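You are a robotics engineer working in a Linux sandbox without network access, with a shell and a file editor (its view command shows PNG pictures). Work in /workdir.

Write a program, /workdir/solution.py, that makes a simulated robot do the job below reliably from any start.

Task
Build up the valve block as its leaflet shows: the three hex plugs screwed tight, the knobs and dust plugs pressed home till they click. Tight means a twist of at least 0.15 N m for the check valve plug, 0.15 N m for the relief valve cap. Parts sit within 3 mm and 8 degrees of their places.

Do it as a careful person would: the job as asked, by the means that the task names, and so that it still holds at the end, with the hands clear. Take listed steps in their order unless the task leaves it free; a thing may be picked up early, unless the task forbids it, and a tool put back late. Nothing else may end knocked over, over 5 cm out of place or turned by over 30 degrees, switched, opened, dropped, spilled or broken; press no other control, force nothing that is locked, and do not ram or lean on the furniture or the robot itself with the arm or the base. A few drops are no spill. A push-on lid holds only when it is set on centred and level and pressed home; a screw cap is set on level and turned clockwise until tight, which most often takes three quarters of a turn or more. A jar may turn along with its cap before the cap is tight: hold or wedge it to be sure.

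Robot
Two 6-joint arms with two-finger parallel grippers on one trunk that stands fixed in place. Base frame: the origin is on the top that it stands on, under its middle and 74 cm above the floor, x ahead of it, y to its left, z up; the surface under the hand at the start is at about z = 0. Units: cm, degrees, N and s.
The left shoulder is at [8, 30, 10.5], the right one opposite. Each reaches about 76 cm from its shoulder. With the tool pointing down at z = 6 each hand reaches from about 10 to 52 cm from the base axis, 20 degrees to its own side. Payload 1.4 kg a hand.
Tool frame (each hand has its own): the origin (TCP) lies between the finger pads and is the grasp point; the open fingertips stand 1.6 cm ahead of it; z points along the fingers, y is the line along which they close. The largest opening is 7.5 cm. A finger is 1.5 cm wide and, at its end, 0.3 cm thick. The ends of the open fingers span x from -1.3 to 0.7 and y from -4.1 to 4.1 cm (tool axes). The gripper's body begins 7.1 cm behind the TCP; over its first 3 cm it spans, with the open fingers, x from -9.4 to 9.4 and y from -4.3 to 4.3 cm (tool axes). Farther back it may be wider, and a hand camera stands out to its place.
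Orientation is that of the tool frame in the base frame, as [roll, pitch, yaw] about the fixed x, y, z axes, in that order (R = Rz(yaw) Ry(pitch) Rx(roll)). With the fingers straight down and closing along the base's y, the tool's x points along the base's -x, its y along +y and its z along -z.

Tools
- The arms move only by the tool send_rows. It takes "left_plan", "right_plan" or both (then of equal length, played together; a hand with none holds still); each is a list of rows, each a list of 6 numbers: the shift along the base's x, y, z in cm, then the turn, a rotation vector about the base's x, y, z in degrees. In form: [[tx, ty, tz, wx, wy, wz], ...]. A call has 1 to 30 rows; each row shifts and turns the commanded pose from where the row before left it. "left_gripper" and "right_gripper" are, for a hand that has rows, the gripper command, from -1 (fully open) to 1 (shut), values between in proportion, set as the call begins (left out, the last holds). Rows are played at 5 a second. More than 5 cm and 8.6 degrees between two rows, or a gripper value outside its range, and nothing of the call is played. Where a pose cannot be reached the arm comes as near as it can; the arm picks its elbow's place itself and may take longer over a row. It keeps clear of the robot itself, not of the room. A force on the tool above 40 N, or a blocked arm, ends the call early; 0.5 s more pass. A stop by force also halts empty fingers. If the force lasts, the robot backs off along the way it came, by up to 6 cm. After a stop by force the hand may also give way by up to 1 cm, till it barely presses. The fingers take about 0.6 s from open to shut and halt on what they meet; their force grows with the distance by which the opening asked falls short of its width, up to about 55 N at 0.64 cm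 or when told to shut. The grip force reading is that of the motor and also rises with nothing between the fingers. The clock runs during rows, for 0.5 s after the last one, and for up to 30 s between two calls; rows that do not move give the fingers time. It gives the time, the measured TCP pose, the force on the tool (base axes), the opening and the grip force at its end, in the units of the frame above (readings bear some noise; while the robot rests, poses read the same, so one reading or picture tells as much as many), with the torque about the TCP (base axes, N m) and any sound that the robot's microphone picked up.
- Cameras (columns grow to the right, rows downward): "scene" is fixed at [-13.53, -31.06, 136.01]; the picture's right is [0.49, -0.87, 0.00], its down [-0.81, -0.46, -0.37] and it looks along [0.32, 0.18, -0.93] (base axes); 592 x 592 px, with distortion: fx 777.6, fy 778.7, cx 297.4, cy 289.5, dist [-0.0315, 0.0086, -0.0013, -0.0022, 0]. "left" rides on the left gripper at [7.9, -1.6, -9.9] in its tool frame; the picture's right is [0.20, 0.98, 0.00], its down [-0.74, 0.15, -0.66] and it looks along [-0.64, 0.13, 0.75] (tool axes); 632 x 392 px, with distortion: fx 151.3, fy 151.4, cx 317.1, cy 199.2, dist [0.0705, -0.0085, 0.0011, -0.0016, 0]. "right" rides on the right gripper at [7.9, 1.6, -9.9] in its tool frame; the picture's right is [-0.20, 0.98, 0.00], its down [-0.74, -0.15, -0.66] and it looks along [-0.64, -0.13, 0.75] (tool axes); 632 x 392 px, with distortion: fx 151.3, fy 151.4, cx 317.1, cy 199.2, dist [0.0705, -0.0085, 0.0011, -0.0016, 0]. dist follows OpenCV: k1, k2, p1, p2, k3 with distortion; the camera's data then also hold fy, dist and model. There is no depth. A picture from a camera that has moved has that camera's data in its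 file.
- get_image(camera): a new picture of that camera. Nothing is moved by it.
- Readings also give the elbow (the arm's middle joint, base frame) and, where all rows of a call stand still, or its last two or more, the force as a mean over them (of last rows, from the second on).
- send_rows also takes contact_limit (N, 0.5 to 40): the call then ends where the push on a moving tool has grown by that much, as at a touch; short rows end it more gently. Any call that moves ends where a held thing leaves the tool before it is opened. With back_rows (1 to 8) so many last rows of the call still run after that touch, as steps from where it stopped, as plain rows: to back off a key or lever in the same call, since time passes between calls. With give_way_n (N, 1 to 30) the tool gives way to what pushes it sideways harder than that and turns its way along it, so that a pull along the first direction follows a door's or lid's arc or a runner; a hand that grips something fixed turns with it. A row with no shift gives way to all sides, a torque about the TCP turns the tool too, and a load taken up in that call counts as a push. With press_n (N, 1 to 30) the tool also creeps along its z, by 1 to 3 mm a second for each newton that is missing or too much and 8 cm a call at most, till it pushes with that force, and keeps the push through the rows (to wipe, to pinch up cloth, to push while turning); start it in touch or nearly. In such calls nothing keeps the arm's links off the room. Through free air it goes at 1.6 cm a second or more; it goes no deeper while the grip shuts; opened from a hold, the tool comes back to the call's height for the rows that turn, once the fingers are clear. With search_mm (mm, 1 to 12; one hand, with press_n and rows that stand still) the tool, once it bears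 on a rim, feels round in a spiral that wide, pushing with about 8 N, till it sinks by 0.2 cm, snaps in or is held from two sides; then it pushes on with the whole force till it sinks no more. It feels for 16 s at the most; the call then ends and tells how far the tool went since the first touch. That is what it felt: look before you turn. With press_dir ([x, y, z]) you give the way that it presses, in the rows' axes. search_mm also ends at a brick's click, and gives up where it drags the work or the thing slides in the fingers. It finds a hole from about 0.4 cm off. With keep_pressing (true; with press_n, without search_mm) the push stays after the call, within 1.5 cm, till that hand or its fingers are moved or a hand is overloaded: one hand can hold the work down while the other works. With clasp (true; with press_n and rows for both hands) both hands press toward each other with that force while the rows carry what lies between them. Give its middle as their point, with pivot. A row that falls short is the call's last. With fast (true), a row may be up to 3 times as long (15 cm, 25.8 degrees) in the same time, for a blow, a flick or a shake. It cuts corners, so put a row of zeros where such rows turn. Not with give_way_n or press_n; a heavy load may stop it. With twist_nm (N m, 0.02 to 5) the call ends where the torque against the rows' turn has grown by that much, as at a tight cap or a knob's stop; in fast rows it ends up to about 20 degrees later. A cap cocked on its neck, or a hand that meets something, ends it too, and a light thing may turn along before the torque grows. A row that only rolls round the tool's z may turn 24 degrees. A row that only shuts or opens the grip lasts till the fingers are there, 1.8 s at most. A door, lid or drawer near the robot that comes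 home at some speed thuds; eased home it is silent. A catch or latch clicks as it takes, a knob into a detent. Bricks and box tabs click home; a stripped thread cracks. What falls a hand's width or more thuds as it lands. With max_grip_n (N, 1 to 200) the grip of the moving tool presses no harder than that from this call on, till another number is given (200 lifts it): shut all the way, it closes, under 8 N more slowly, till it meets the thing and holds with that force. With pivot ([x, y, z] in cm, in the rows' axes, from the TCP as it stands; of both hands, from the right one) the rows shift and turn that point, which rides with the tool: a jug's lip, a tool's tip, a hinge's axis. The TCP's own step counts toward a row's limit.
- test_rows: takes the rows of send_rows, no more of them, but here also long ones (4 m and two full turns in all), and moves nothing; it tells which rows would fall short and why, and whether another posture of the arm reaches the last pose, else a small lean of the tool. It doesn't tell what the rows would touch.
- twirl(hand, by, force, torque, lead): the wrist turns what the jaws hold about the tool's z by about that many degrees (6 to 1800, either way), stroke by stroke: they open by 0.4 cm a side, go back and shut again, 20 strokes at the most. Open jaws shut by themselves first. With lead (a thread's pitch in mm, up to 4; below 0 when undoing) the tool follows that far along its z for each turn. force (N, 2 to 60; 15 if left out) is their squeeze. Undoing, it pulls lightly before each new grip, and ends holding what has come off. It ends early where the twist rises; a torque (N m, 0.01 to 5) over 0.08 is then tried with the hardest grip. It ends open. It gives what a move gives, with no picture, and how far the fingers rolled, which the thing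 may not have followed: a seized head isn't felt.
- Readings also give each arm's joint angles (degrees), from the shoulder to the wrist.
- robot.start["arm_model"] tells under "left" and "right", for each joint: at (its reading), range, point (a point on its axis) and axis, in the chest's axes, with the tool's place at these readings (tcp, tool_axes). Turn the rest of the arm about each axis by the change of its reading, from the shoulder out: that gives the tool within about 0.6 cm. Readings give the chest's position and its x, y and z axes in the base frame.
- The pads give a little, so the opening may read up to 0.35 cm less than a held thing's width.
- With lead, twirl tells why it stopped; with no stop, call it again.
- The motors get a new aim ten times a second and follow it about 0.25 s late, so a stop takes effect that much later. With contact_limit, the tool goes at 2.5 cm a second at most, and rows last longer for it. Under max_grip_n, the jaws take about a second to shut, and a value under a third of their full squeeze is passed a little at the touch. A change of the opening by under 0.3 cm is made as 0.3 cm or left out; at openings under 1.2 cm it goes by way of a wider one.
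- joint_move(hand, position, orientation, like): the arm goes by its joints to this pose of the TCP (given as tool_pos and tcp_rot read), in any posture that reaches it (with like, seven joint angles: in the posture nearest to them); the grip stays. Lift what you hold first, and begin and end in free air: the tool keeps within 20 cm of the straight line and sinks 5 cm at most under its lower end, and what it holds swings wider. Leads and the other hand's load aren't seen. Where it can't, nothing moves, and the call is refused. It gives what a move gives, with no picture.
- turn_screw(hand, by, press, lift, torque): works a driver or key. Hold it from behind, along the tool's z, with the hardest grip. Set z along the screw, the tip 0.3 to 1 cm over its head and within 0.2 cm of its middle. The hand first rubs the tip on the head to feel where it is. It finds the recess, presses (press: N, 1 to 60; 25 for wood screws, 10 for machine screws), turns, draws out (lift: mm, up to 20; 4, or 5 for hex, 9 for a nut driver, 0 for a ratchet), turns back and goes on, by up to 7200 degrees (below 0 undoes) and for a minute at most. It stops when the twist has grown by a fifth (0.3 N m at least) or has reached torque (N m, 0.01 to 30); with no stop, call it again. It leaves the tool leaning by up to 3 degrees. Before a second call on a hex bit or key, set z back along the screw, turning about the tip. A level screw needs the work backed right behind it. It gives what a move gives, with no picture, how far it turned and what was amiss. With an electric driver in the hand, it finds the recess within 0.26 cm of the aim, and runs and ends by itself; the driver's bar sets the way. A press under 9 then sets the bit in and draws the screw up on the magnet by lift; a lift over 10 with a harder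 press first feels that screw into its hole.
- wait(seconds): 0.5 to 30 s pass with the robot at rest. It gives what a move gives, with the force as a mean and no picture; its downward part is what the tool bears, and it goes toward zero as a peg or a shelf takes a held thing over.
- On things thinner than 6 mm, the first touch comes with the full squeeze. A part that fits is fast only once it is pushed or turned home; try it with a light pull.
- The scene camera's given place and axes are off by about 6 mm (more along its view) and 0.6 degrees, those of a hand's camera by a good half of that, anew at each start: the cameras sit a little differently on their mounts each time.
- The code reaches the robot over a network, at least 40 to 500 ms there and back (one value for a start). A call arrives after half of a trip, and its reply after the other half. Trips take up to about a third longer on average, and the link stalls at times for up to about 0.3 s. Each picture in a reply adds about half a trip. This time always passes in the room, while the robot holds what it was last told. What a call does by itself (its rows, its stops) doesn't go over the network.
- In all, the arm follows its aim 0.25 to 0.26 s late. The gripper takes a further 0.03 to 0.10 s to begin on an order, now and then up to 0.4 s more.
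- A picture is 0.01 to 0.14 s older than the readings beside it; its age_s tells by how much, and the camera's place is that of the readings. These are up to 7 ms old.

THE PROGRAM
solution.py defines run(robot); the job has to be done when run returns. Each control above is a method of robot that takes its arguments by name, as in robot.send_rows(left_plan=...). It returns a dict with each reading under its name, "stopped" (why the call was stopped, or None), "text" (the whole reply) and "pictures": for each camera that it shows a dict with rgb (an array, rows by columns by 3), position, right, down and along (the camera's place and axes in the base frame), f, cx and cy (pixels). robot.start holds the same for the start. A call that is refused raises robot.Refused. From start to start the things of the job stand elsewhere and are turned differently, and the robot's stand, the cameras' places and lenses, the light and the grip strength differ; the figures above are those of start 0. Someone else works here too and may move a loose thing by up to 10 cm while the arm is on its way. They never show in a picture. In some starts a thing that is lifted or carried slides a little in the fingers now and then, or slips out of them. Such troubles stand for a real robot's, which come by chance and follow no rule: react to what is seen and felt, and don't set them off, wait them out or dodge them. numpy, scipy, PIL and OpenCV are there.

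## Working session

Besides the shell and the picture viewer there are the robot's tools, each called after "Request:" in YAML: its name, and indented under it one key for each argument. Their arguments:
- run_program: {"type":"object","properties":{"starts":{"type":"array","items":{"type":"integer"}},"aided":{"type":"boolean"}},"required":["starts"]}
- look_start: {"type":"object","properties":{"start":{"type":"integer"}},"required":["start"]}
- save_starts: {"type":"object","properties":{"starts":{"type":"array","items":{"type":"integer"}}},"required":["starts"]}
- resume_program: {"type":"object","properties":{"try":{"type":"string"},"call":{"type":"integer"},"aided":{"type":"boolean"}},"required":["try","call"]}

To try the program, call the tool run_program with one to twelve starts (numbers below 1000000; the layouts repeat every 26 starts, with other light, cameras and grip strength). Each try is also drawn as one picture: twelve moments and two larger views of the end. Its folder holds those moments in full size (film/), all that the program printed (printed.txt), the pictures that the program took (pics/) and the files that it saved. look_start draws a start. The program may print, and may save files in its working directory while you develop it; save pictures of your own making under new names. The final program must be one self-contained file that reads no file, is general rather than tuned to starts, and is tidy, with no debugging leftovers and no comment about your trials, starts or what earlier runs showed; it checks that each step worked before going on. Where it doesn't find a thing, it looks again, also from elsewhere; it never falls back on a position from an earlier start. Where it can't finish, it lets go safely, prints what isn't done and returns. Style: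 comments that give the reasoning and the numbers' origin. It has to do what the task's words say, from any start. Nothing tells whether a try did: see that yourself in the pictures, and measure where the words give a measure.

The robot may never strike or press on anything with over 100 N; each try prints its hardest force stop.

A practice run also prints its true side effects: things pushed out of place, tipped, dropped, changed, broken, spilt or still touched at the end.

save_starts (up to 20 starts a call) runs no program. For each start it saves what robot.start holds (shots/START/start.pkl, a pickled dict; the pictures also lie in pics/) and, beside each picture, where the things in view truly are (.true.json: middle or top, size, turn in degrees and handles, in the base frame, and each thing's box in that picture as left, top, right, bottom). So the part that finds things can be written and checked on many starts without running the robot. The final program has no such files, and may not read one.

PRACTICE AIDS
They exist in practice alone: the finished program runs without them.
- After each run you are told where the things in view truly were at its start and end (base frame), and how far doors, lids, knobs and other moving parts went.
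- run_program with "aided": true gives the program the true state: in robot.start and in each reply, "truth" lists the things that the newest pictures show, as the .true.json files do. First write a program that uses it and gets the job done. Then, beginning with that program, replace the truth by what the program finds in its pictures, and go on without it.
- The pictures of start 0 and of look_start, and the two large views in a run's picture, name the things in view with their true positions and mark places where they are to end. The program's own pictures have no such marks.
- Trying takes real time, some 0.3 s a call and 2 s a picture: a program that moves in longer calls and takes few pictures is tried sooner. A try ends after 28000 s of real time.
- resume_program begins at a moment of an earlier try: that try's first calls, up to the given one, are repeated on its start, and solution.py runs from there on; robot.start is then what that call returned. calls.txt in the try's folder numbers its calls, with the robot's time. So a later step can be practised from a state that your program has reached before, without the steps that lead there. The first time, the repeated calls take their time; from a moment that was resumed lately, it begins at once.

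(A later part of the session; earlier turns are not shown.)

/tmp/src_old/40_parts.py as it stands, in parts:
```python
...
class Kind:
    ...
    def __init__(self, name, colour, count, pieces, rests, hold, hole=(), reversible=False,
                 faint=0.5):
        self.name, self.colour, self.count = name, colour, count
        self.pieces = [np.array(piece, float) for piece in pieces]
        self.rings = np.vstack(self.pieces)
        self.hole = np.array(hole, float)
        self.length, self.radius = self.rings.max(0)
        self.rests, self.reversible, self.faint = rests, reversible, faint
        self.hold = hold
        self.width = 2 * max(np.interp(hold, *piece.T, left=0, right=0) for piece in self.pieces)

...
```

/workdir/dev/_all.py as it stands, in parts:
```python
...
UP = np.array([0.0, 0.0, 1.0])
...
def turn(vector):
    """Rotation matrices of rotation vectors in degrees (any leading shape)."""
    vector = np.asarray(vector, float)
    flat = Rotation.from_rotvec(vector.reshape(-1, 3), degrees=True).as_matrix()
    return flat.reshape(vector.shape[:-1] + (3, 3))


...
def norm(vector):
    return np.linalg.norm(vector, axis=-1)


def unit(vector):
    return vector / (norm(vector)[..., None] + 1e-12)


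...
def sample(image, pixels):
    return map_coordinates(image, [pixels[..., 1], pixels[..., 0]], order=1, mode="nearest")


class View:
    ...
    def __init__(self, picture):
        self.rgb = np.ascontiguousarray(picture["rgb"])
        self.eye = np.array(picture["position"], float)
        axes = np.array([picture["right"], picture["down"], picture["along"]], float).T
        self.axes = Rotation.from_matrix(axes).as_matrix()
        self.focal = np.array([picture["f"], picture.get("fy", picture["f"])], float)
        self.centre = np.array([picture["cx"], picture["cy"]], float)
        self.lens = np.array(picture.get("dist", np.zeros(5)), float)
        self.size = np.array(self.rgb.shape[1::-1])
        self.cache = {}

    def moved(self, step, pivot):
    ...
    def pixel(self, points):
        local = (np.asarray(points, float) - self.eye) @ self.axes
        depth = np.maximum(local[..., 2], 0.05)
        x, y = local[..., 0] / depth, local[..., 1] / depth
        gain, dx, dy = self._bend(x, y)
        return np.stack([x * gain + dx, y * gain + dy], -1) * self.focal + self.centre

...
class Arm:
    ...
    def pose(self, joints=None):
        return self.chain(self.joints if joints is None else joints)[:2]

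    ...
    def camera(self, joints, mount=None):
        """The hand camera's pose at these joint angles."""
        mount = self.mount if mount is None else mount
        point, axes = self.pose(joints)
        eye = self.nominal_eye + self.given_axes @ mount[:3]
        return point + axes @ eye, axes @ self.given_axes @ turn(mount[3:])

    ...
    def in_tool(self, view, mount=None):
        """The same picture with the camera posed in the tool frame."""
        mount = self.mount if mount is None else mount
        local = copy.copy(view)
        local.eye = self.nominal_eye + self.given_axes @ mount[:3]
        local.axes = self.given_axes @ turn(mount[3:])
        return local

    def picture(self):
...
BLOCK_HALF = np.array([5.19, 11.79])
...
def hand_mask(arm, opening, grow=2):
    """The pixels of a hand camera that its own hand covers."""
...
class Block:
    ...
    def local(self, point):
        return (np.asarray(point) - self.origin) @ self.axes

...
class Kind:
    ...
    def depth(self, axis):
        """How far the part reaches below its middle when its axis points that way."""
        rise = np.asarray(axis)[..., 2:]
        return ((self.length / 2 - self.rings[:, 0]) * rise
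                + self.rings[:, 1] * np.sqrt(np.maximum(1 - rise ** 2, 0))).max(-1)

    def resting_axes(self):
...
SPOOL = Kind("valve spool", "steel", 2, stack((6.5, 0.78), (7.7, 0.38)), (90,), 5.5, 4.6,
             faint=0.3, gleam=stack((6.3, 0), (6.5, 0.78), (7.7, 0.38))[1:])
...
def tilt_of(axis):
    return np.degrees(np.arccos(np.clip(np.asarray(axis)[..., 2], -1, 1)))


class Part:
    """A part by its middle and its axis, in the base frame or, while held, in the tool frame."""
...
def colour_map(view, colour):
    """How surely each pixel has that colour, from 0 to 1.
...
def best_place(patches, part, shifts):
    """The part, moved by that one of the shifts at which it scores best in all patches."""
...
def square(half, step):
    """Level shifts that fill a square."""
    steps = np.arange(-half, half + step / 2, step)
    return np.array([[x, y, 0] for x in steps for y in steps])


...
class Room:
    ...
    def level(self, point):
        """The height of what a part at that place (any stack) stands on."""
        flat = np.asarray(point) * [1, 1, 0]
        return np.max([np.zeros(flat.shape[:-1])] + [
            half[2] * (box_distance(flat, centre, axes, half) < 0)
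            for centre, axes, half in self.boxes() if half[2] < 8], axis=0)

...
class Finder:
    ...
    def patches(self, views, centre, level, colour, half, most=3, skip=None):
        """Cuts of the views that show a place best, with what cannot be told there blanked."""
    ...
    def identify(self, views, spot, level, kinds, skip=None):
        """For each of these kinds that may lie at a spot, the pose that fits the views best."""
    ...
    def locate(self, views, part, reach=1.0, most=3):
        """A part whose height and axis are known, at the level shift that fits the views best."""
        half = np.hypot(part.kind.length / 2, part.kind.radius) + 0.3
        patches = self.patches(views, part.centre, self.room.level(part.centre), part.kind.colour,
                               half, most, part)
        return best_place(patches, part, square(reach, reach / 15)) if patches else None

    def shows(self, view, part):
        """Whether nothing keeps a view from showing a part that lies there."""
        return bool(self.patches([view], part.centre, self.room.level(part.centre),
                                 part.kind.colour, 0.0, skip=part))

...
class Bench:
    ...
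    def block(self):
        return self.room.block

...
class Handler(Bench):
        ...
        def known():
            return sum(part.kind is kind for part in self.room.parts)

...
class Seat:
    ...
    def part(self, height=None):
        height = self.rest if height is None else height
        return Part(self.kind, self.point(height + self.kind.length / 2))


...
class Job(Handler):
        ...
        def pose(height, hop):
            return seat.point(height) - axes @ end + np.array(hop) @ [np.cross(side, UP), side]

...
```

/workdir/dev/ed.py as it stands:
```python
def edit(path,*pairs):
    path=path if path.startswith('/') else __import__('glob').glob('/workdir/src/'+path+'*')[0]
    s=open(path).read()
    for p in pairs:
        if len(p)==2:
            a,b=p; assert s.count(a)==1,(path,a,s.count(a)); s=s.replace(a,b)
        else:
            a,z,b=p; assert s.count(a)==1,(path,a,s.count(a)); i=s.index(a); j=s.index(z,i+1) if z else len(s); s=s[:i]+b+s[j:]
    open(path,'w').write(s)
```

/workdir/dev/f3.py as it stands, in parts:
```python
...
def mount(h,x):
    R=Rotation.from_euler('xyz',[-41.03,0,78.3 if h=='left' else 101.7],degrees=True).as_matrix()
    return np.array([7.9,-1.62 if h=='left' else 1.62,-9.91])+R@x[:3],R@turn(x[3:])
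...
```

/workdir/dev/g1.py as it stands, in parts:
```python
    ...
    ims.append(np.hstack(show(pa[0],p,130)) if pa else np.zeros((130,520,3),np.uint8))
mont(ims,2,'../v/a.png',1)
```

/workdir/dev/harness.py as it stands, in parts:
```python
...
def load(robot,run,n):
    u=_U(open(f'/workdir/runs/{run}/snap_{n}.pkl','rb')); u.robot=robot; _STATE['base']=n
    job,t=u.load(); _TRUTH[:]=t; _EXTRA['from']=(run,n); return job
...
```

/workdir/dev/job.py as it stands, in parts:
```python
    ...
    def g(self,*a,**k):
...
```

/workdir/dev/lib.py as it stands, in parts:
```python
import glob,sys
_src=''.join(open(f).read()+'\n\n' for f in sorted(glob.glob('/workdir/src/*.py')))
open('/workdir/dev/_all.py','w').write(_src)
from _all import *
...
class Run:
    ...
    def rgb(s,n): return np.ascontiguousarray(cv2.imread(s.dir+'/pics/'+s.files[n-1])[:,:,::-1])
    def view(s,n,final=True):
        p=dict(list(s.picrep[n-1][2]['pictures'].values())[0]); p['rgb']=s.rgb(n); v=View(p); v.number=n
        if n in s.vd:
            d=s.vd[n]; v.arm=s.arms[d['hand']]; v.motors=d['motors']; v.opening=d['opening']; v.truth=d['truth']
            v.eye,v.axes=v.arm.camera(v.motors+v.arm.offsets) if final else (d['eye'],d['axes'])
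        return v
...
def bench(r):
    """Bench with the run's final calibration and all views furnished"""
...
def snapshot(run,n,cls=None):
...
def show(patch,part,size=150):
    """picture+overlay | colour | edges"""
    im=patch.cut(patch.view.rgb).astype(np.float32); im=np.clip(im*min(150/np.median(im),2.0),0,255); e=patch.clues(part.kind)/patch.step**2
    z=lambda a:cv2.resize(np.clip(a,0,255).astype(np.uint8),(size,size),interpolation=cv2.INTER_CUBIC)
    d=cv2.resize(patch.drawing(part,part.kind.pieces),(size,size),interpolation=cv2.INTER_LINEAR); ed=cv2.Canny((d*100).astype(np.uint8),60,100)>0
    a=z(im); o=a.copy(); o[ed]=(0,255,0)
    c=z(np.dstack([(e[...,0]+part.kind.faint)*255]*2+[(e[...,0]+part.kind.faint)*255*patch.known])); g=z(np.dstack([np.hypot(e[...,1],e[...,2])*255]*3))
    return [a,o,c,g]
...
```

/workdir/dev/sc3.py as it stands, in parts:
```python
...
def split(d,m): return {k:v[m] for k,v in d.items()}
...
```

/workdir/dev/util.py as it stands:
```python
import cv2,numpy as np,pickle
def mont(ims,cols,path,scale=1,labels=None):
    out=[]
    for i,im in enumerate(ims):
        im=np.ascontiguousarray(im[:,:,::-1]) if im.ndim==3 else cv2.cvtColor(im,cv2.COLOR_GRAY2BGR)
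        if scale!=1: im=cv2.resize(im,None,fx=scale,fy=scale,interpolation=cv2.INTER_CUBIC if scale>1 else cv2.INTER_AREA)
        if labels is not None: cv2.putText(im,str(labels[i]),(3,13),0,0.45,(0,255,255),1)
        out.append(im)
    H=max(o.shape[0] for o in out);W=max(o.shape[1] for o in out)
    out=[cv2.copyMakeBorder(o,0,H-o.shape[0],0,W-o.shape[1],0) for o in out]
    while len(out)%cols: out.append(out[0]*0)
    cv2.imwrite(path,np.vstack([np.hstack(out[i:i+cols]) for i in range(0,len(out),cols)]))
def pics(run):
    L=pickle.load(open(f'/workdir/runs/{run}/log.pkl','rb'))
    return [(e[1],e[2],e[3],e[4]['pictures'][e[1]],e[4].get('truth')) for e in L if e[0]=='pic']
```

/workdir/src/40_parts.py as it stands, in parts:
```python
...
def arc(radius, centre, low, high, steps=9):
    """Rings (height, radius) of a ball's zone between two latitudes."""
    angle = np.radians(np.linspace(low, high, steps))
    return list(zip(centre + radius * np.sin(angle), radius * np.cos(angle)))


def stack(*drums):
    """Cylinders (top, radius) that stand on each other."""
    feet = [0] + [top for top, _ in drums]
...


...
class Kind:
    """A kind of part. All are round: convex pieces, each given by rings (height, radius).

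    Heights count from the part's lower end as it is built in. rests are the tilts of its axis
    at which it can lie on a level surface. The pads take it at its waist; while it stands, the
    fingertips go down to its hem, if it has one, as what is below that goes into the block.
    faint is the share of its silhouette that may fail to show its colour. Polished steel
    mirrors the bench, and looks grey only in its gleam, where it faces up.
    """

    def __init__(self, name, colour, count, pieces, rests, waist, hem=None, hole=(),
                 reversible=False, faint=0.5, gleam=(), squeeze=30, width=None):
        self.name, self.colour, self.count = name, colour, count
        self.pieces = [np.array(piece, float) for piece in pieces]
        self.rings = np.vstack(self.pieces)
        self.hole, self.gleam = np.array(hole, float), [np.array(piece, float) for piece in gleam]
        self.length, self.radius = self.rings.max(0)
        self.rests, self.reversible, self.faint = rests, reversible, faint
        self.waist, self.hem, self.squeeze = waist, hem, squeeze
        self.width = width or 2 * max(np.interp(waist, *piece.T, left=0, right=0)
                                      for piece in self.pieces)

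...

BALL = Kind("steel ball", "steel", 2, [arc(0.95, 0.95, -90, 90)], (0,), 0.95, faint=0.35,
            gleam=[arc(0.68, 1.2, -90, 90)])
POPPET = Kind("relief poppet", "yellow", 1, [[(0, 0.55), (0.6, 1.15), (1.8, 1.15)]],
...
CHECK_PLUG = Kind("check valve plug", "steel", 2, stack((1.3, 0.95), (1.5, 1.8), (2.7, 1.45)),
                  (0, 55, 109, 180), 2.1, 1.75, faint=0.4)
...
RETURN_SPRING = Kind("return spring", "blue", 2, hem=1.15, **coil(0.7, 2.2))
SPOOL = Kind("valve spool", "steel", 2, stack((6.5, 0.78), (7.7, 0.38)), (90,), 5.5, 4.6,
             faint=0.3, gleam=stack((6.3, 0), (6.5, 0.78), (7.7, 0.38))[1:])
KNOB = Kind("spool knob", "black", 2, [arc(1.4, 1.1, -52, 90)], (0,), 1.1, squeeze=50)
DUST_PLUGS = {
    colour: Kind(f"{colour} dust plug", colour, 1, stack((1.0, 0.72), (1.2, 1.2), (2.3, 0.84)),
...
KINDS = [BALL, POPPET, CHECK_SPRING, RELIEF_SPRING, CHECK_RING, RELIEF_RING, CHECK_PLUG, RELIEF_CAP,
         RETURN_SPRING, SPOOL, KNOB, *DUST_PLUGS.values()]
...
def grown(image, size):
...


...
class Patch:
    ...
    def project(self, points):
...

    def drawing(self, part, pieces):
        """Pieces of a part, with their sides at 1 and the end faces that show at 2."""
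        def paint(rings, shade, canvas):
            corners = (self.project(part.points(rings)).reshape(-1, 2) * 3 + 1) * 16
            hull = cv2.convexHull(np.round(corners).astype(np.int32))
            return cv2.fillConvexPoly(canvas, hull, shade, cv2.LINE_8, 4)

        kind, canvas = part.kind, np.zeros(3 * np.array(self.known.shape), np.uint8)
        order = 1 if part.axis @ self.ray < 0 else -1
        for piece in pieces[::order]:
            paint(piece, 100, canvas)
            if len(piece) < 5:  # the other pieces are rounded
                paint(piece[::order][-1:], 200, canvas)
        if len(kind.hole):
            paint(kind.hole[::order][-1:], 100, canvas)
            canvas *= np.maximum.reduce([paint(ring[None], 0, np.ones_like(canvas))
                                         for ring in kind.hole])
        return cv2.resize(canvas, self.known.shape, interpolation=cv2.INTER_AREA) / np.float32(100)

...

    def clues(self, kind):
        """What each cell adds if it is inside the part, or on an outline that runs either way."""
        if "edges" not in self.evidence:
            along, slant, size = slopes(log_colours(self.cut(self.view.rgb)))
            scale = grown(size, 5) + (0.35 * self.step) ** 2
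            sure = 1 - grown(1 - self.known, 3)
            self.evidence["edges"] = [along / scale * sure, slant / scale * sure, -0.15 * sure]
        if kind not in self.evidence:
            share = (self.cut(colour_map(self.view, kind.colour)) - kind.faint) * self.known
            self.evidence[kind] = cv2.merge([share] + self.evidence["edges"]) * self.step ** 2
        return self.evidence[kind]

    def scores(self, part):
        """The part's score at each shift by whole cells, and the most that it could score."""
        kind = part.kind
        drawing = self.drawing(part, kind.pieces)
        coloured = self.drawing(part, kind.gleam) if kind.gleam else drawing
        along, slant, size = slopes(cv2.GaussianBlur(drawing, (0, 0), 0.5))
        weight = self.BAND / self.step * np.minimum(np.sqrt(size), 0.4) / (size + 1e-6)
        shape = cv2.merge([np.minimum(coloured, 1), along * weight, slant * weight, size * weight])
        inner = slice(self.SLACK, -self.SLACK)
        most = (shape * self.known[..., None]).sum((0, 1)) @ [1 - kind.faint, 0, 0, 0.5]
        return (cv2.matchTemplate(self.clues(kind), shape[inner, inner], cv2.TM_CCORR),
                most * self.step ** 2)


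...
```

View /workdir/v/a.png

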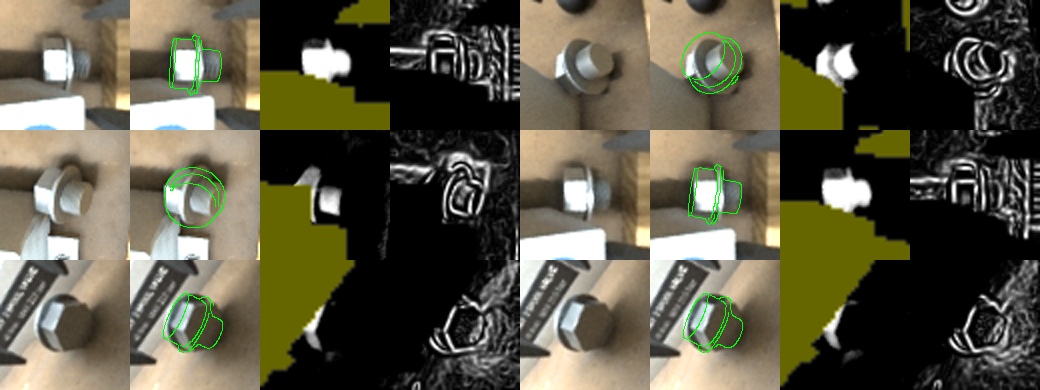

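```bash
cd /workdir/dev && cat > moved.py <<'E'
from lib import *
for d in sorted(glob.glob('/workdir/runs/0[23][0-9]_start*')):
    try: D=pickle.load(open(d+'/log.pkl','rb'))
    except Exception: continue
    if int(d.split('/')[-1][:3])<int(sys.argv[1]) or not D['start'].get('truth'): continue
    seen=[(t['name'],np.array(t['centre']),0) for t in D['start']['truth']]; out=[]; grips=0
    for i,(n,k,q) in enumerate(D['log']):
        if k.get('max_grip_n',200)<100: grips+=1
        if grips>1: break
        for t in q.get('truth') or []:
            c=np.array(t['centre']); same=[s for s in seen if s[0]==t['name']]; dd=[norm(s[1]-c) for s in same]
            if not same or min(dd)>1:
                if same and min(dd)<11 and c[2]<5 and not any(u['name']==t['name'] and norm(u['centre']-same[np.argmin(dd)][1])<1 for u in q['truth']) and t['name'] not in('plain bush','dowel pin','thick washer'): out.append((t['name'],same[np.argmin(dd)][1].tolist(),c.tolist(),i,round(q['time']),grips))
                seen.append((t['name'],c,i))
    if out: print(d[-12:],out)
E
python moved.py 20 | cut -c1-250
cat > g2.py <<'E'
from lib import *
ims=[]
for s,n,c in ((134,122,[39.8,-56.3]),(134,124,[39.8,-56.3]),(145,118,[39.7,16]),(145,119,[39.7,16]),(152,115,[39.1,14.2]),(143,111,[39,7.2])):
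    r=Run((31,s)); job,_=snapshot(r.name,max(int(f.split('_')[-1][:-4]) for f in glob.glob(r.dir+'/snap_*') if int(f.split('_')[-1][:-4])<r.vd[n]['call']))
    v=r.view(n); v.arm=[a for a in job.arms if a.hand==v.arm.hand][0]; v.hidden=hand_mask(v.arm,v.opening); v.bulk=((),()); job.room.parts=[]
    p=job.finder.locate([v],Part(SPOOL,np.r_[c,4.45])); print(s,n,p.centre,p.gain,p.match)
    ims.append(np.hstack(show(job.finder.patches([v],p.centre,1.8,'steel',4)[0],p,130)))
mont(ims,2,'../v/a.png',1)
E
python g2.py
```

```text
s/020_start3 [('check valve o-ring', [20.8, 30.7, 5.7], [20.9, 30.7, 2.9], 0, 414, 1)]
s/022_start3 [('spool knob', [32.1, 24.3, 3.1], [32.6, 24.4, 4.3], 9, 418, 0)]
s/023_start3 [('check valve o-ring', [20.8, 30.7, 2.9], [20.9, 30.9, 4.7], 10, 419, 1)]
s/025_start3 [('return spring', [33.6, 6.7, 1.1], [33.5, 6.8, 3.9], 9, 755, 1), ('return spring', [28.7, 3.0, 6.6], [28.6, 3.0, 1.7], 22, 774, 1)]
s/026_start3 [('dust plug', [15.7, 7.4, 1.2], [15.7, 7.3, 4.1], 64, 963, 1)]
s/027_start3 [('relief poppet', [23.7, -0.2, 7.1], [23.6, -0.3, 1.5], 83, 175, 1)]
028_start106 [('relief poppet', [41.2, 6.7, 0.9], [40.9, 6.8, 2.7], 74, 175, 1), ('relief poppet', [23.7, -5.3, 5.9], [23.7, -5.2, 1.5], 84, 192, 1)]
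028_start110 [('relief poppet', [23.8, -0.1, 6.9], [23.5, -0.3, 1.5], 81, 175, 1)]
028_start111 [('relief poppet', [31.3, 41.8, 0.9], [31.4, 41.9, 3.3], 75, 169, 1), ('relief poppet', [23.7, 4.8, 5.9], [23.7, 4.7, 1.5], 87, 190, 1)]
028_start115 [('relief poppet', [14.8, 10.3, 0.9], [14.9, 10.2, 3.2], 72, 162, 1), ('relief poppet', [23.6, -10.2, 6.5], [23.6, -10.2, 1.5], 86, 183, 1)]
028_start117 [('relief poppet', [14.3, -1.9, 0.9], [14.4, -1.8, 2.9], 72, 174, 1), ('relief poppet', [23.4, -20.3, 6.6], [23.6, -20.2, 1.5], 80, 187, 1)]
029_start112 [('relief spring', [35.5, 3.8, 1.0], [35.5, 3.7, 3.2], 86, 205, 1), ('relief spring', [17.2, -50.2, 3.5], [17.3, -50.2, 1.7], 90, 216, 1), ('relief spring', [17.3, -50.2, 1.7], [15.8, -50.1, 1.0], 93, 220, 1)]
029_start113 [('relief spring', [15.0, 18.2, 1.0], [14.9, 18.3, 3.4], 97, 197, 1), ('relief spring', [14.9, 18.3, 3.4], [14.9, 15.1, 3.4], 100, 203, 1), ('relief spring', [14.9, 15.1, 3.4], [14.8, 15.9, 1.6], 101, 205, 1)]
029_start119 [('relief poppet', [33.6, 5.7, 1.0], [33.7, 5.7, 3.1], 86, 210, 1), ('relief poppet', [37.7, -14.0, 3.2], [37.4, -14.0, 1.7], 93, 224, 1)]
029_start123 [('check valve plug', [37.8, 36.3, 1.5], [38.0, 36.3, 3.3], 93, 215, 1), ('check valve plug', [12.9, 5.8, 3.9], [12.9, 5.6, 1.8], 100, 227, 1)]
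031_start130 [('relief poppet', [26.7, 19.3, 2.7], [26.9, 19.3, 4.9], 79, 175, 1), ('relief poppet', [23.6, -0.2, 5.9], [23.6, -0.1, 1.5], 88, 186, 1)]
031_start131 [('relief poppet', [40.5, -0.9, 0.9], [40.6, -0.8, 3.0], 90, 213, 1), ('relief poppet', [23.6, 4.7, 6.3], [23.7, 4.7, 1.5], 100, 226, 1)]
031_start133 [('relief poppet', [25.7, 22.5, 2.7], [25.6, 22.5, 4.9], 86, 201, 1), ('relief poppet', [23.6, -0.1, 5.8], [23.6, -0.2, 1.5], 96, 217, 1)]
031_start134 [('relief poppet', [17.7, -4.4, 0.9], [17.7, -4.6, 3.2], 77, 164, 1), ('relief poppet', [23.7, -30.2, 6.1], [23.7, -30.2, 1.5], 85, 175, 1)]
031_start138 [('relief poppet', [22.1, 15.6, 2.7], [22.3, 15.4, 4.8], 75, 179, 1), ('relief poppet', [23.5, -10.1, 6.7], [23.7, -10.1, 1.5], 89, 201, 1)]
031_start141 [('relief poppet', [14.8, 10.3, 0.9], [8.3, 17.2, 0.9], 62, 145, 0)]
031_start143 [('relief poppet', [14.3, -1.9, 0.9], [14.3, -2.0, 2.7], 72, 186, 1), ('relief poppet', [23.6, -20.2, 6.0], [23.5, -20.2, 1.5], 81, 200, 1)]
031_start145 [('relief poppet', [33.6, 5.7, 1.0], [33.4, 5.4, 2.8], 88, 202, 1), ('relief poppet', [33.1, -52.2, 2.9], [33.3, -52.3, 1.2], 91, 212, 1)]
031_start149 [('relief poppet', [40.1, 9.7, 0.9], [40.1, 9.7, 2.8], 83, 199, 1), ('relief poppet', [23.6, -0.2, 7.0], [23.6, -0.3, 1.5], 95, 216, 1)]
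031_start152 [('relief poppet', [41.2, -12.5, 0.9], [41.2, -12.6, 2.9], 87, 207, 1), ('relief poppet', [23.6, -10.3, 6.3], [23.7, -10.2, 1.5], 97, 221, 1)]
134 122 [ 39.8  -56.03   4.45] 1.5747686624526978 0.26737352513742607
134 124 [ 39.73 -56.1    4.45] 0.4677784740924835 0.08501037289451421
145 118 [39.5  16.    4.45] 1.9086707830429077 0.2973484319115658
145 119 [39.5  16.27  4.45] 0.7661745548248291 0.11877745656248356
152 115 [40.1  14.07  4.45] -0.06868317723274231 -0.02013948761845674
143 111 [39.6   7.6   4.45] 1.6147981882095337 0.2500284972412795
```

View /workdir/v/a.png

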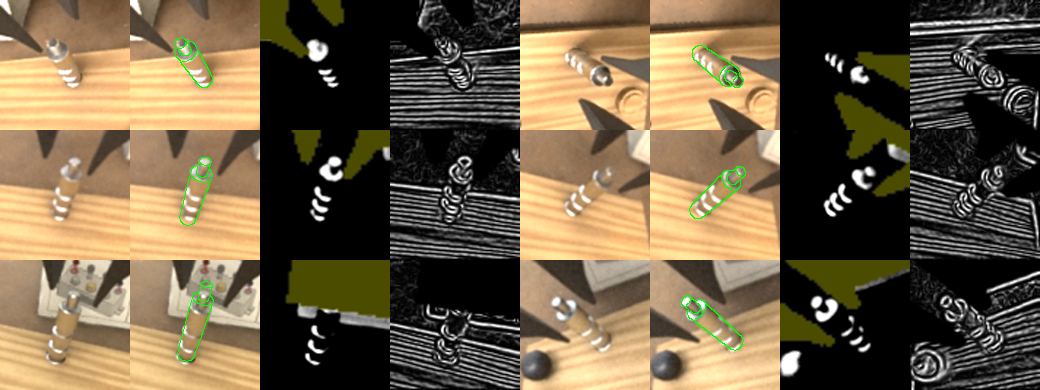

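```bash
cd /workdir/dev && cat > g3.py <<'E'
from lib import *
ims=[]
for s,n,c in ((134,122,[39.8,-56.03]),(134,124,[39.73,-56.1]),(145,118,[39.5,16]),(145,119,[39.5,16.27]),(143,111,[39.6,7.6])):
    r=Run((31,s)); job,_=snapshot(r.name,max(int(f.split('_')[-1][:-4]) for f in glob.glob(r.dir+'/snap_*') if int(f.split('_')[-1][:-4])<r.vd[n]['call']))
    v=r.view(n); v.arm=[a for a in job.arms if a.hand==v.arm.hand][0]; m=colour_map(v,'steel')
    c=np.r_[c,0.6]; d=unit((v.eye-c)*[1,1,0]); h=np.arange(0,8.2,0.05); t=np.cross(d,UP)
    pr=np.mean([sample(m,v.pixel(c+0.68*d+k*t+np.outer(h,UP))) for k in(-.1,0,.1)],0)
    pk=[round(h[i],2) for i in range(1,len(h)-1) if pr[i]>0.4 and pr[i]>=pr[i-1] and pr[i]>pr[i+1]]
    on=pr>0.5; print(s,n,'elev %.0f'%(90-tilt_of(unit(v.eye-c-4*UP))),h[1:][on[1:]&~on[:-1]],h[1:][~on[1:]&on[:-1]])
for s,n in ((133,None),):
    r=Run((31,s)); ns=[v['number'] for v in r.views if v.get('load') and v['load'][0]=='valve spool']; print(ns)
    for n in ns: ims.append(cv2.resize(r.rgb(n)[130:290,240:400],None,fx=2,fy=2,interpolation=cv2.INTER_CUBIC))
mont(ims,4,'../v/a.png',1)
E
python g3.py
```

```text
134 122 elev 63 [0.25 1.7  3.5  6.2 ] [0.75 2.5  4.2 ]
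134 124 elev 60 [2.4 4.1 6.3] [3.15 4.6 ]
145 118 elev 52 [0.7  2.2  3.95 6.5  7.85] [1.55 3.1  4.6  7.2 ]
145 119 elev 52 [0.95 2.5  4.15 6.6  7.9 ] [1.7  3.2  4.7  7.35]
143 111 elev 48 [0.05 1.7  3.55 6.3  7.75] [0.55 2.2  3.9  6.9 ]
[125, 126, 130, 131]
```

View /workdir/v/a.png

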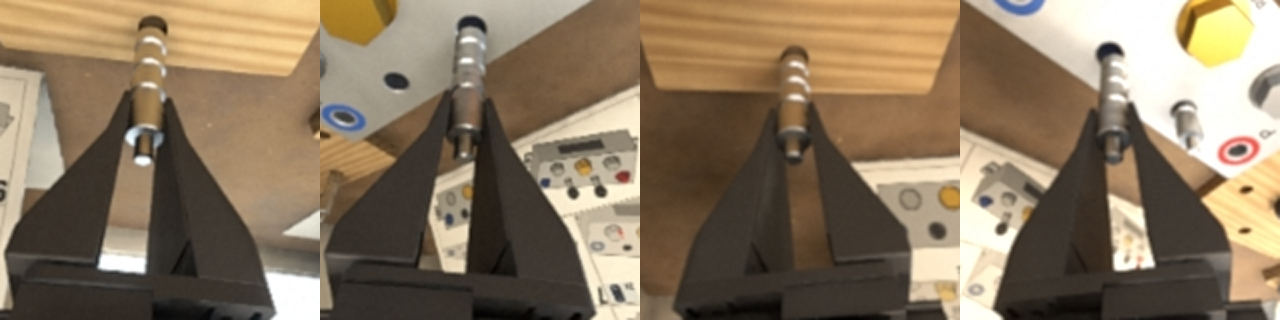

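```bash
cd /workdir && cp src/40_parts.py /tmp/40_old.py && cat > dev/ev.py <<'E'
from lib import *
import sys
def cases(runs,names,far=30,every=1):
    for rn in runs:
        r=Run(rn); snaps=sorted(int(f.split('_')[-1][:-4]) for f in glob.glob(r.dir+'/snap_*')); cur=None
        for n,d in sorted(r.vd.items())[::every]:
            if n<8 or not d['truth'] or d.get('load'): continue
            s=max([x for x in snaps if x<d['call']],default=snaps[0])
            T=[t for t in d['truth'] if t['name'] in names and t['centre'][2]<4.7 and norm(t['centre']-d['eye'])<far]
            if not T: continue
            if s!=cur: job,_=snapshot(r.name,s); cur=s; parts=job.room.parts
            v=r.view(n); v.arm=[a for a in job.arms if a.hand==v.arm.hand][0]; v.eye,v.axes=v.arm.camera(v.motors+v.arm.offsets); v.hidden=hand_mask(v.arm,v.opening); v.bulk=((),())
            for t in T:
                c=np.array(t['centre'])+[-0.1,0,0]
                if (np.abs(job.block.local(c)[:2])<BLOCK_HALF).all(): continue
                job.room.parts=[p for p in parts if norm((p.centre-c)[:2])>1.5]
                yield rn,n,job,v,t,c
if __name__=='__main__':
    R={}
    for rn,n,job,v,t,c in cases([(31,s) for s in (130,133,134,143,145,149,152)]+[(29,123)],('steel ball','check valve plug','valve spool'),every=int(sys.argv[1])):
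        k=[k for k in KINDS if k.name==t['name']][0]; lv=job.room.level(c)
        if not job.finder.shows(v,Part(k,c)): continue
        if k is SPOOL: p=job.finder.locate([v],Part(k,c)); ok=True
        else:
            f=job.finder.identify([v],c,lv,[BALL,CHECK_PLUG,KNOB]); p=max(f.values(),key=lambda p:p.gain*p.match) if f else None
            ok=p is not None and p.kind is k and (k is BALL or abs(tilt_of(p.axis)-t['tilt'])<20)
        R.setdefault((k.name,k is CHECK_PLUG and t['tilt']>30),[]).append((ok,p.match if ok else 0,p.gain if ok else 0,norm((p.centre-c)[:2]) if ok else 9))
    for key,a in R.items():
        a=np.array(a); g=a[a[:,0]>0]; print(key,len(a),'ok %.2f'%a[:,0].mean(),'match',np.percentile(g[:,1],[3,15,50]),'gain',np.percentile(g[:,2],[15,50]),'err',np.percentile(g[:,3],[50,85,97]))
E
cd dev; export OMP_NUM_THREADS=1; time python ev.py 2
cat > /tmp/e.py <<'E'
import sys; sys.path.insert(0,'/workdir/dev')
from ed import edit
edit('40',
('''    faint is the share of its silhouette that may fail to show its colour. Polished steel
    mirrors the bench, and looks grey only in its gleam, where it faces up.
''','''    faint is the share of its silhouette that may fail to show its colour.
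'''),
("faint=0.5, gleam=(), squeeze","faint=0.5, squeeze"),
("        self.hole, self.gleam = np.array(hole, float), [np.array(piece, float) for piece in gleam]\n","        self.hole = np.array(hole, float)\n"),
(", 0.95, faint=0.35,\n            gleam=[arc(0.68, 1.2, -90, 90)])",", 0.95, faint=0.35)"),
('''SPOOL = Kind("valve spool"''','KNOB = Kind','''SPOOL = Kind("valve spool", "steel", 2,
             stack((1.0, 0.78), (1.5, 0.55), (2.5, 0.78), (3.0, 0.55), (4.0, 0.78), (4.5, 0.55),
                   (6.5, 0.78), (7.7, 0.38)), (90,), 5.5, 4.6, faint=0.3)
'''),
('''    def drawing(self, part, pieces):''','''    def clues(self''','''    def corners(self, points):
        """Points on a canvas three times as fine as the patch, as OpenCV takes them."""
        return np.round((self.project(points) * 3 + 1) * 16).astype(np.int32)

    def paint(self, canvas, points, shade):
        hull = cv2.convexHull(self.corners(points).reshape(-1, 2))
        return cv2.fillConvexPoly(canvas, hull, shade, cv2.LINE_8, 4)

    def shrunk(self, canvas):
        return cv2.resize(canvas, self.known.shape, interpolation=cv2.INTER_AREA) / np.float32(100)

    def drawing(self, part):
        """A part with its sides at 1 and the end faces that show at 2."""
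        kind, canvas = part.kind, np.zeros(3 * np.array(self.known.shape), np.uint8)
        order = 1 if part.axis @ self.ray < 0 else -1
        for piece in kind.pieces[::order]:
            points = part.points(piece)[::order]
            self.paint(canvas, points, 100)
            if len(piece) < 5:  # the other pieces are rounded
                self.paint(canvas, points[-1], 200)
        if len(kind.hole):
            points = part.points(kind.hole)[::order]
            self.paint(canvas, points[-1], 100)
            canvas *= np.maximum.reduce([self.paint(np.ones_like(canvas), ring, 0)
                                         for ring in points])
        return self.shrunk(canvas)

    def gleam(self, part):
        """Where polished steel looks grey as it mirrors the room above, and not the brown bench."""
        canvas = np.zeros(3 * np.array(self.known.shape), np.uint8)
        for piece in part.kind.pieces[::1 if part.axis @ self.ray < 0 else -1]:
            points = part.points(np.vstack([piece[0] * [1, 0], piece, piece[-1] * [1, 0]]))
            beside = np.roll(points, -1, 1)
            facets = np.stack([points[:-1], beside[:-1], beside[1:], points[1:]], 2).reshape(-1, 4, 3)
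            normals = unit(np.cross(facets[:, 2] - facets[:, 0], facets[:, 3] - facets[:, 1]))
            facing = normals @ self.ray
            lit = (facing < 0) & ((self.ray - 2 * facing[:, None] * normals) @ self.view.up > 0.1)
            self.paint(canvas, points, 0)
            for facet in self.corners(facets[lit]):
                cv2.fillConvexPoly(canvas, facet, 100, cv2.LINE_8, 4)
        return self.shrunk(canvas)

    def hide(self, part):
        self.known *= 1 - grown(np.minimum(self.drawing(part), 1), 5)

'''),
('''        drawing = self.drawing(part, kind.pieces)
        coloured = self.drawing(part, kind.gleam) if kind.gleam else drawing
''','''        drawing = self.drawing(part)
        coloured = self.gleam(part) if kind.colour == "steel" else drawing
'''))
edit('10',("        self.cache = {}\n","        self.up = UP\n        self.cache = {}\n"))
edit('20',("        local.axes = self.given_axes @ turn(mount[3:])\n","        local.axes = self.given_axes @ turn(mount[3:])\n        local.up = self.pose()[1][2]\n"))
edit('/workdir/dev/lib.py',("patch.drawing(part,part.kind.pieces)","patch.drawing(part)"))
E
python /tmp/e.py; time python ev.py 2
```

```text
Traceback (most recent call last):
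  File "/workdir/dev/ev.py", line 20, in <module>
    for rn,n,job,v,t,c in cases([(31,s) for s in (130,133,134,143,145,149,152)]+[(29,123)],('steel ball','check valve plug','valve spool'),every=int(sys.argv[1])):
                          ~~~~~^^^^^^^^^^^^^^^^^^^^^^^^^^^^^^^^^^^^^^^^^^^^^^^^^^^^^^^^^^^^^^^^^^^^^^^^^^^^^^^^^^^^^^^^^^^^^^^^^^^^^^^^^^^^^^^^^^^^^^^^^^^^^^^^^^^
  File "/workdir/dev/ev.py", line 11, in cases
    if s!=cur: job,_=snapshot(r.name,s); cur=s; parts=job.room.parts
                     ~~~~~~~~^^^^^^^^^^
  File "/workdir/dev/lib.py", line 64, in snapshot
    job,t=U(open(f'/workdir/runs/{run}/snap_{n}.pkl','rb')).load()
          ~~~~~~~~~~~~~~~~~~~~~~~~~~~~~~~~~~~~~~~~~~~~~~~~~~~~~~^^
TypeError: Grip.__new__() missing 1 required positional argument: 'left'

real	0m31.138s
user	0m30.352s
sys	0m0.510s
Traceback (most recent call last):
  File "/workdir/dev/ev.py", line 20, in <module>
    for rn,n,job,v,t,c in cases([(31,s) for s in (130,133,134,143,145,149,152)]+[(29,123)],('steel ball','check valve plug','valve spool'),every=int(sys.argv[1])):
                          ~~~~~^^^^^^^^^^^^^^^^^^^^^^^^^^^^^^^^^^^^^^^^^^^^^^^^^^^^^^^^^^^^^^^^^^^^^^^^^^^^^^^^^^^^^^^^^^^^^^^^^^^^^^^^^^^^^^^^^^^^^^^^^^^^^^^^^^^
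  File "/workdir/dev/ev.py", line 11, in cases
    if s!=cur: job,_=snapshot(r.name,s); cur=s; parts=job.room.parts
                     ~~~~~~~~^^^^^^^^^^
  File "/workdir/dev/lib.py", line 64, in snapshot
    job,t=U(open(f'/workdir/runs/{run}/snap_{n}.pkl','rb')).load()
          ~~~~~~~~~~~~~~~~~~~~~~~~~~~~~~~~~~~~~~~~~~~~~~~~~~~~~~^^
TypeError: Grip.__new__() missing 1 required positional argument: 'left'

real	0m35.039s
user	0m34.004s
sys	0m0.474s
```

```bash
cd /workdir/dev; export OMP_NUM_THREADS=1; sed -i 's/+\[(29,123)\]//' ev.py; mkdir -p /tmp/old && cp *.py /tmp/old/ && mkdir -p /tmp/old/src && cp ../src/*.py /tmp/old/src/ && cp /tmp/40_old.py /tmp/old/src/40_parts.py && sed -i "s#/workdir/src/#/tmp/old/src/#; s#/workdir/dev/_all.py#/tmp/old/_all.py#" /tmp/old/lib.py; (cd /tmp/old; python ev.py 2 > /tmp/old.txt 2>&1 &) ; python ev.py 2; sleep 3; echo OLD; cat /tmp/old.txt
```

```text
('check valve plug', False) 49 ok 0.98 match [0.46 0.54 0.64] gain [3.79 6.04] err [0.22 0.41 0.52]
('check valve plug', True) 9 ok 0.56 match [0.32 0.35 0.39] gain [2.27 2.53] err [0.22 0.44 0.62]
('steel ball', False) 41 ok 1.00 match [0.3  0.38 0.42] gain [0.87 0.98] err [0.3  0.5  0.56]
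('valve spool', False) 101 ok 1.00 match [-0.05  0.04  0.17] gain [0.24 1.25] err [0.21 0.52 1.1 ]
OLD
('check valve plug', False) 49 ok 0.98 match [0.39 0.44 0.62] gain [4.17 6.44] err [0.22 0.4  0.52]
('check valve plug', True) 9 ok 0.56 match [0.22 0.23 0.39] gain [2.15 2.6 ] err [0.22 0.46 0.67]
('steel ball', False) 41 ok 1.00 match [0.31 0.37 0.43] gain [0.88 1.04] err [0.3  0.41 0.58]
('valve spool', False) 101 ok 1.00 match [-0.07  0.07  0.17] gain [0.22 0.99] err [0.27 0.61 1.28]
```

```bash
cd /workdir/dev; export OMP_NUM_THREADS=1; cat > g4.py <<'E'
from ev import *
S=[]
for rn,n,job,v,t,c in cases([(31,s) for s in (133,134,143,145,149,152)],('valve spool',),far=21):
    P=job.finder.patches([v],c,1.8,'steel',4.2)
    if P and P[0].known.mean()>0.6: S.append((P[0],c,rn,n)); P[0].clues(SPOOL); v.cache.clear()
print(len(S))
def mk(x):
    h1,h2,h3,g,r,top,R,rs,z=x
    SPOOL.pieces=[np.array(p,float) for p in stack((h1,R),(h1+g,r),(h2,R),(h2+g,r),(h3,R),(h3+g,r),(top,R),(7.7,rs))]
    out=[best_place([p],Part(SPOOL,c+[0,0,z]),square(0.7,0.07)) for p,c,*_ in S]
    return np.mean([o.gain for o in out]),out
x=np.array([1.0,2.5,4.0,0.5,0.55,6.5,0.78,0.38,0]); best=mk(x)[0]; print(best)
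for st in (0.2,0.1,0.1):
    for i in (0,1,2,3,4,5,7):
        for sg in (1,-1):
            while True:
                y=x.copy(); y[i]+=sg*st*(0.4 if i in(4,6,7) else 1); s=mk(y)[0]
                if s>best: best,x=s,y
                else: break
    print(best,x)
o=mk(x)[1]; print(np.percentile([p.match for p in o],[3,15,50]))
idx=np.argsort([p.match for p in o]); ims=[np.hstack(show(S[i][0],o[i],130)) for i in list(idx[:4])+list(idx[-2:])]; print([(S[i][2:],round(o[i].match,2)) for i in idx[:4]])
mont(ims,2,'../v/a.png',1)
E
time python g4.py
```

```text
86
1.5505184740867726
1.7366606636936668 [1.   2.5  4.2  0.7  0.47 6.5  0.78 0.3  0.  ]
1.7712963774453763 [1.   2.6  4.2  0.6  0.47 6.6  0.78 0.34 0.  ]
1.7842466874524605 [1.1  2.6  4.2  0.7  0.43 6.6  0.78 0.34 0.  ]
[0.04 0.11 0.24]
[(((31, 133), 46), np.float64(-0.02)), (((31, 143), 111), np.float64(0.03)), (((31, 145), 38), np.float64(0.04)), (((31, 134), 123), np.float64(0.04))]
real	0m32.337s
user	0m31.622s
sys	0m0.531s
```

View /workdir/v/a.png

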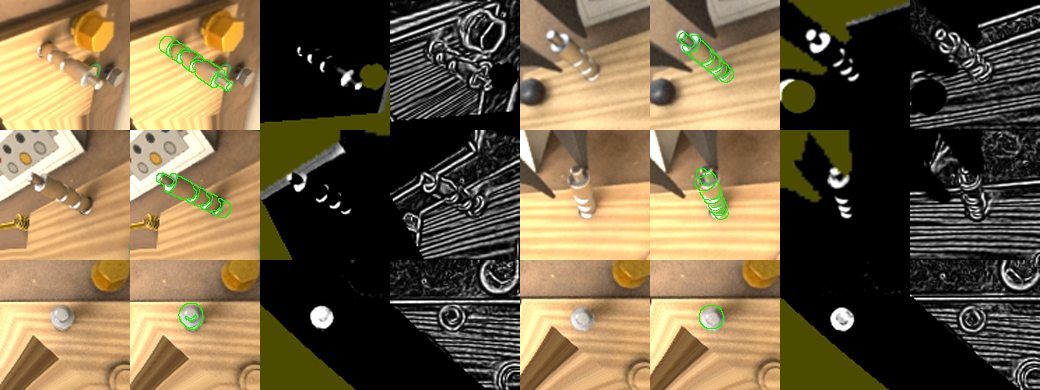

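```bash
cd /workdir/dev; export OMP_NUM_THREADS=1; python - <<'E'
from ed import edit
edit('40',('''stack((1.0, 0.78), (1.5, 0.55), (2.5, 0.78), (3.0, 0.55), (4.0, 0.78), (4.5, 0.55),
                   (6.5, 0.78), (7.7, 0.38))''','''stack((1.1, 0.78), (1.7, 0.45), (2.6, 0.78), (3.2, 0.45), (4.2, 0.78), (4.8, 0.45),
                   (6.55, 0.78), (7.7, 0.36))'''))
E
cat > g5.py <<'E'
from ev import *
A=[]
for rn,n,job,v,t,c in cases([(31,s) for s in (133,134,143,145,149,152)],('valve spool',),far=24):
    if job.finder.shows(v,Part(SPOOL,c)): p=job.finder.locate([v],Part(SPOOL,c)); A.append((p.match,norm((p.centre-c)[:2])))
A=np.array(A)
for a,b in((-1,.05),(.05,.1),(.1,.15),(.15,.25),(.25,1)): m=(A[:,0]>a)&(A[:,0]<=b); print(a,b,m.sum(),np.percentile(A[m,1],[50,80,100]) if m.any() else '')
ims=[]
for rn,n,job,v,t,c in cases([(31,130)],('check valve plug',),far=27):
    if t['tilt']>30 and job.finder.shows(v,Part(CHECK_PLUG,c)):
        P=job.finder.patches([v],c,0,'steel',2.6)
        ps=[best_place(P,Part(CHECK_PLUG,np.r_[c[:2],CHECK_PLUG.depth(a)],a),square(1,.1)) for a in CHECK_PLUG.resting_axes()]; p=max(ps,key=lambda p:p.gain)
        print(n,'d%.0f'%P[0].range,'t%.0f h%.0f g%.1f m%.2f e%.2f'%(tilt_of(p.axis),np.degrees(np.arctan2(*p.axis[1::-1])),p.gain,p.match,norm((p.centre-c)[:2])),end=' | ')
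        if len(ims)<8: ims.append(np.hstack(show(P[0],p,130)))
mont(ims,2,'../v/a.png',1)
E
python g5.py
```

```text
-1 0.05 17 [0.43 1.08 1.41]
0.05 0.1 14 [0.24 0.48 1.02]
0.1 0.15 16 [0.24 0.42 1.32]
0.15 0.25 37 [0.27 0.46 0.8 ]
0.25 1 52 [0.19 0.27 0.61]
14 d25 t109 h90 g2.6 m0.44 e0.22 | 28 d22 t109 h90 g1.7 m0.43 e0.20 | 100 d17 t109 h90 g2.7 m0.40 e0.32 | 101 d25 t109 h90 g2.3 m0.46 e0.10 | 103 d22 t109 h90 g2.4 m0.38 e0.28 | 106 d24 t109 h90 g2.9 m0.44 e0.22 | 110 d15 t109 h-150 g0.9 m0.21 e0.30 | 139 d15 t109 h-150 g2.6 m0.37 e0.67 | 142 d14 t109 h120 g0.2 m0.08 e0.40 | 168 d14 t55 h-60 g0.3 m0.14 e0.42 | 169 d17 t0 h0 g1.4 m0.27 e0.20 | 188 d14 t109 h-150 g2.9 m0.40 e0.50 | 189 d17 t109 h-120 g1.7 m0.28 e0.32 | 192 d15 t109 h-150 g0.8 m0.17 e0.30 | 193 d25 t109 h-150 g2.1 m0.28 e0.10 | 214 d16 t109 h-150 g1.9 m0.26 e0.32 | 224 d15 t109 h-150 g2.8 m0.40 e0.67 | 230 d14 t109 h-150 g2.9 m0.42 e0.72 | 232 d14 t55 h120 g1.7 m0.17 e0.28 | 234 d13 t180 h0 g1.3 m0.21 e1.12 | 236 d15 t109 h90 g2.5 m0.37 e0.20 | 241 d17 t0 h0 g3.6 m0.37 e0.22 | 242 d16 t180 h0 g3.4 m0.35 e0.14 | 243 d15 t180 h0 g3.2 m0.33 e0.14 | 
```

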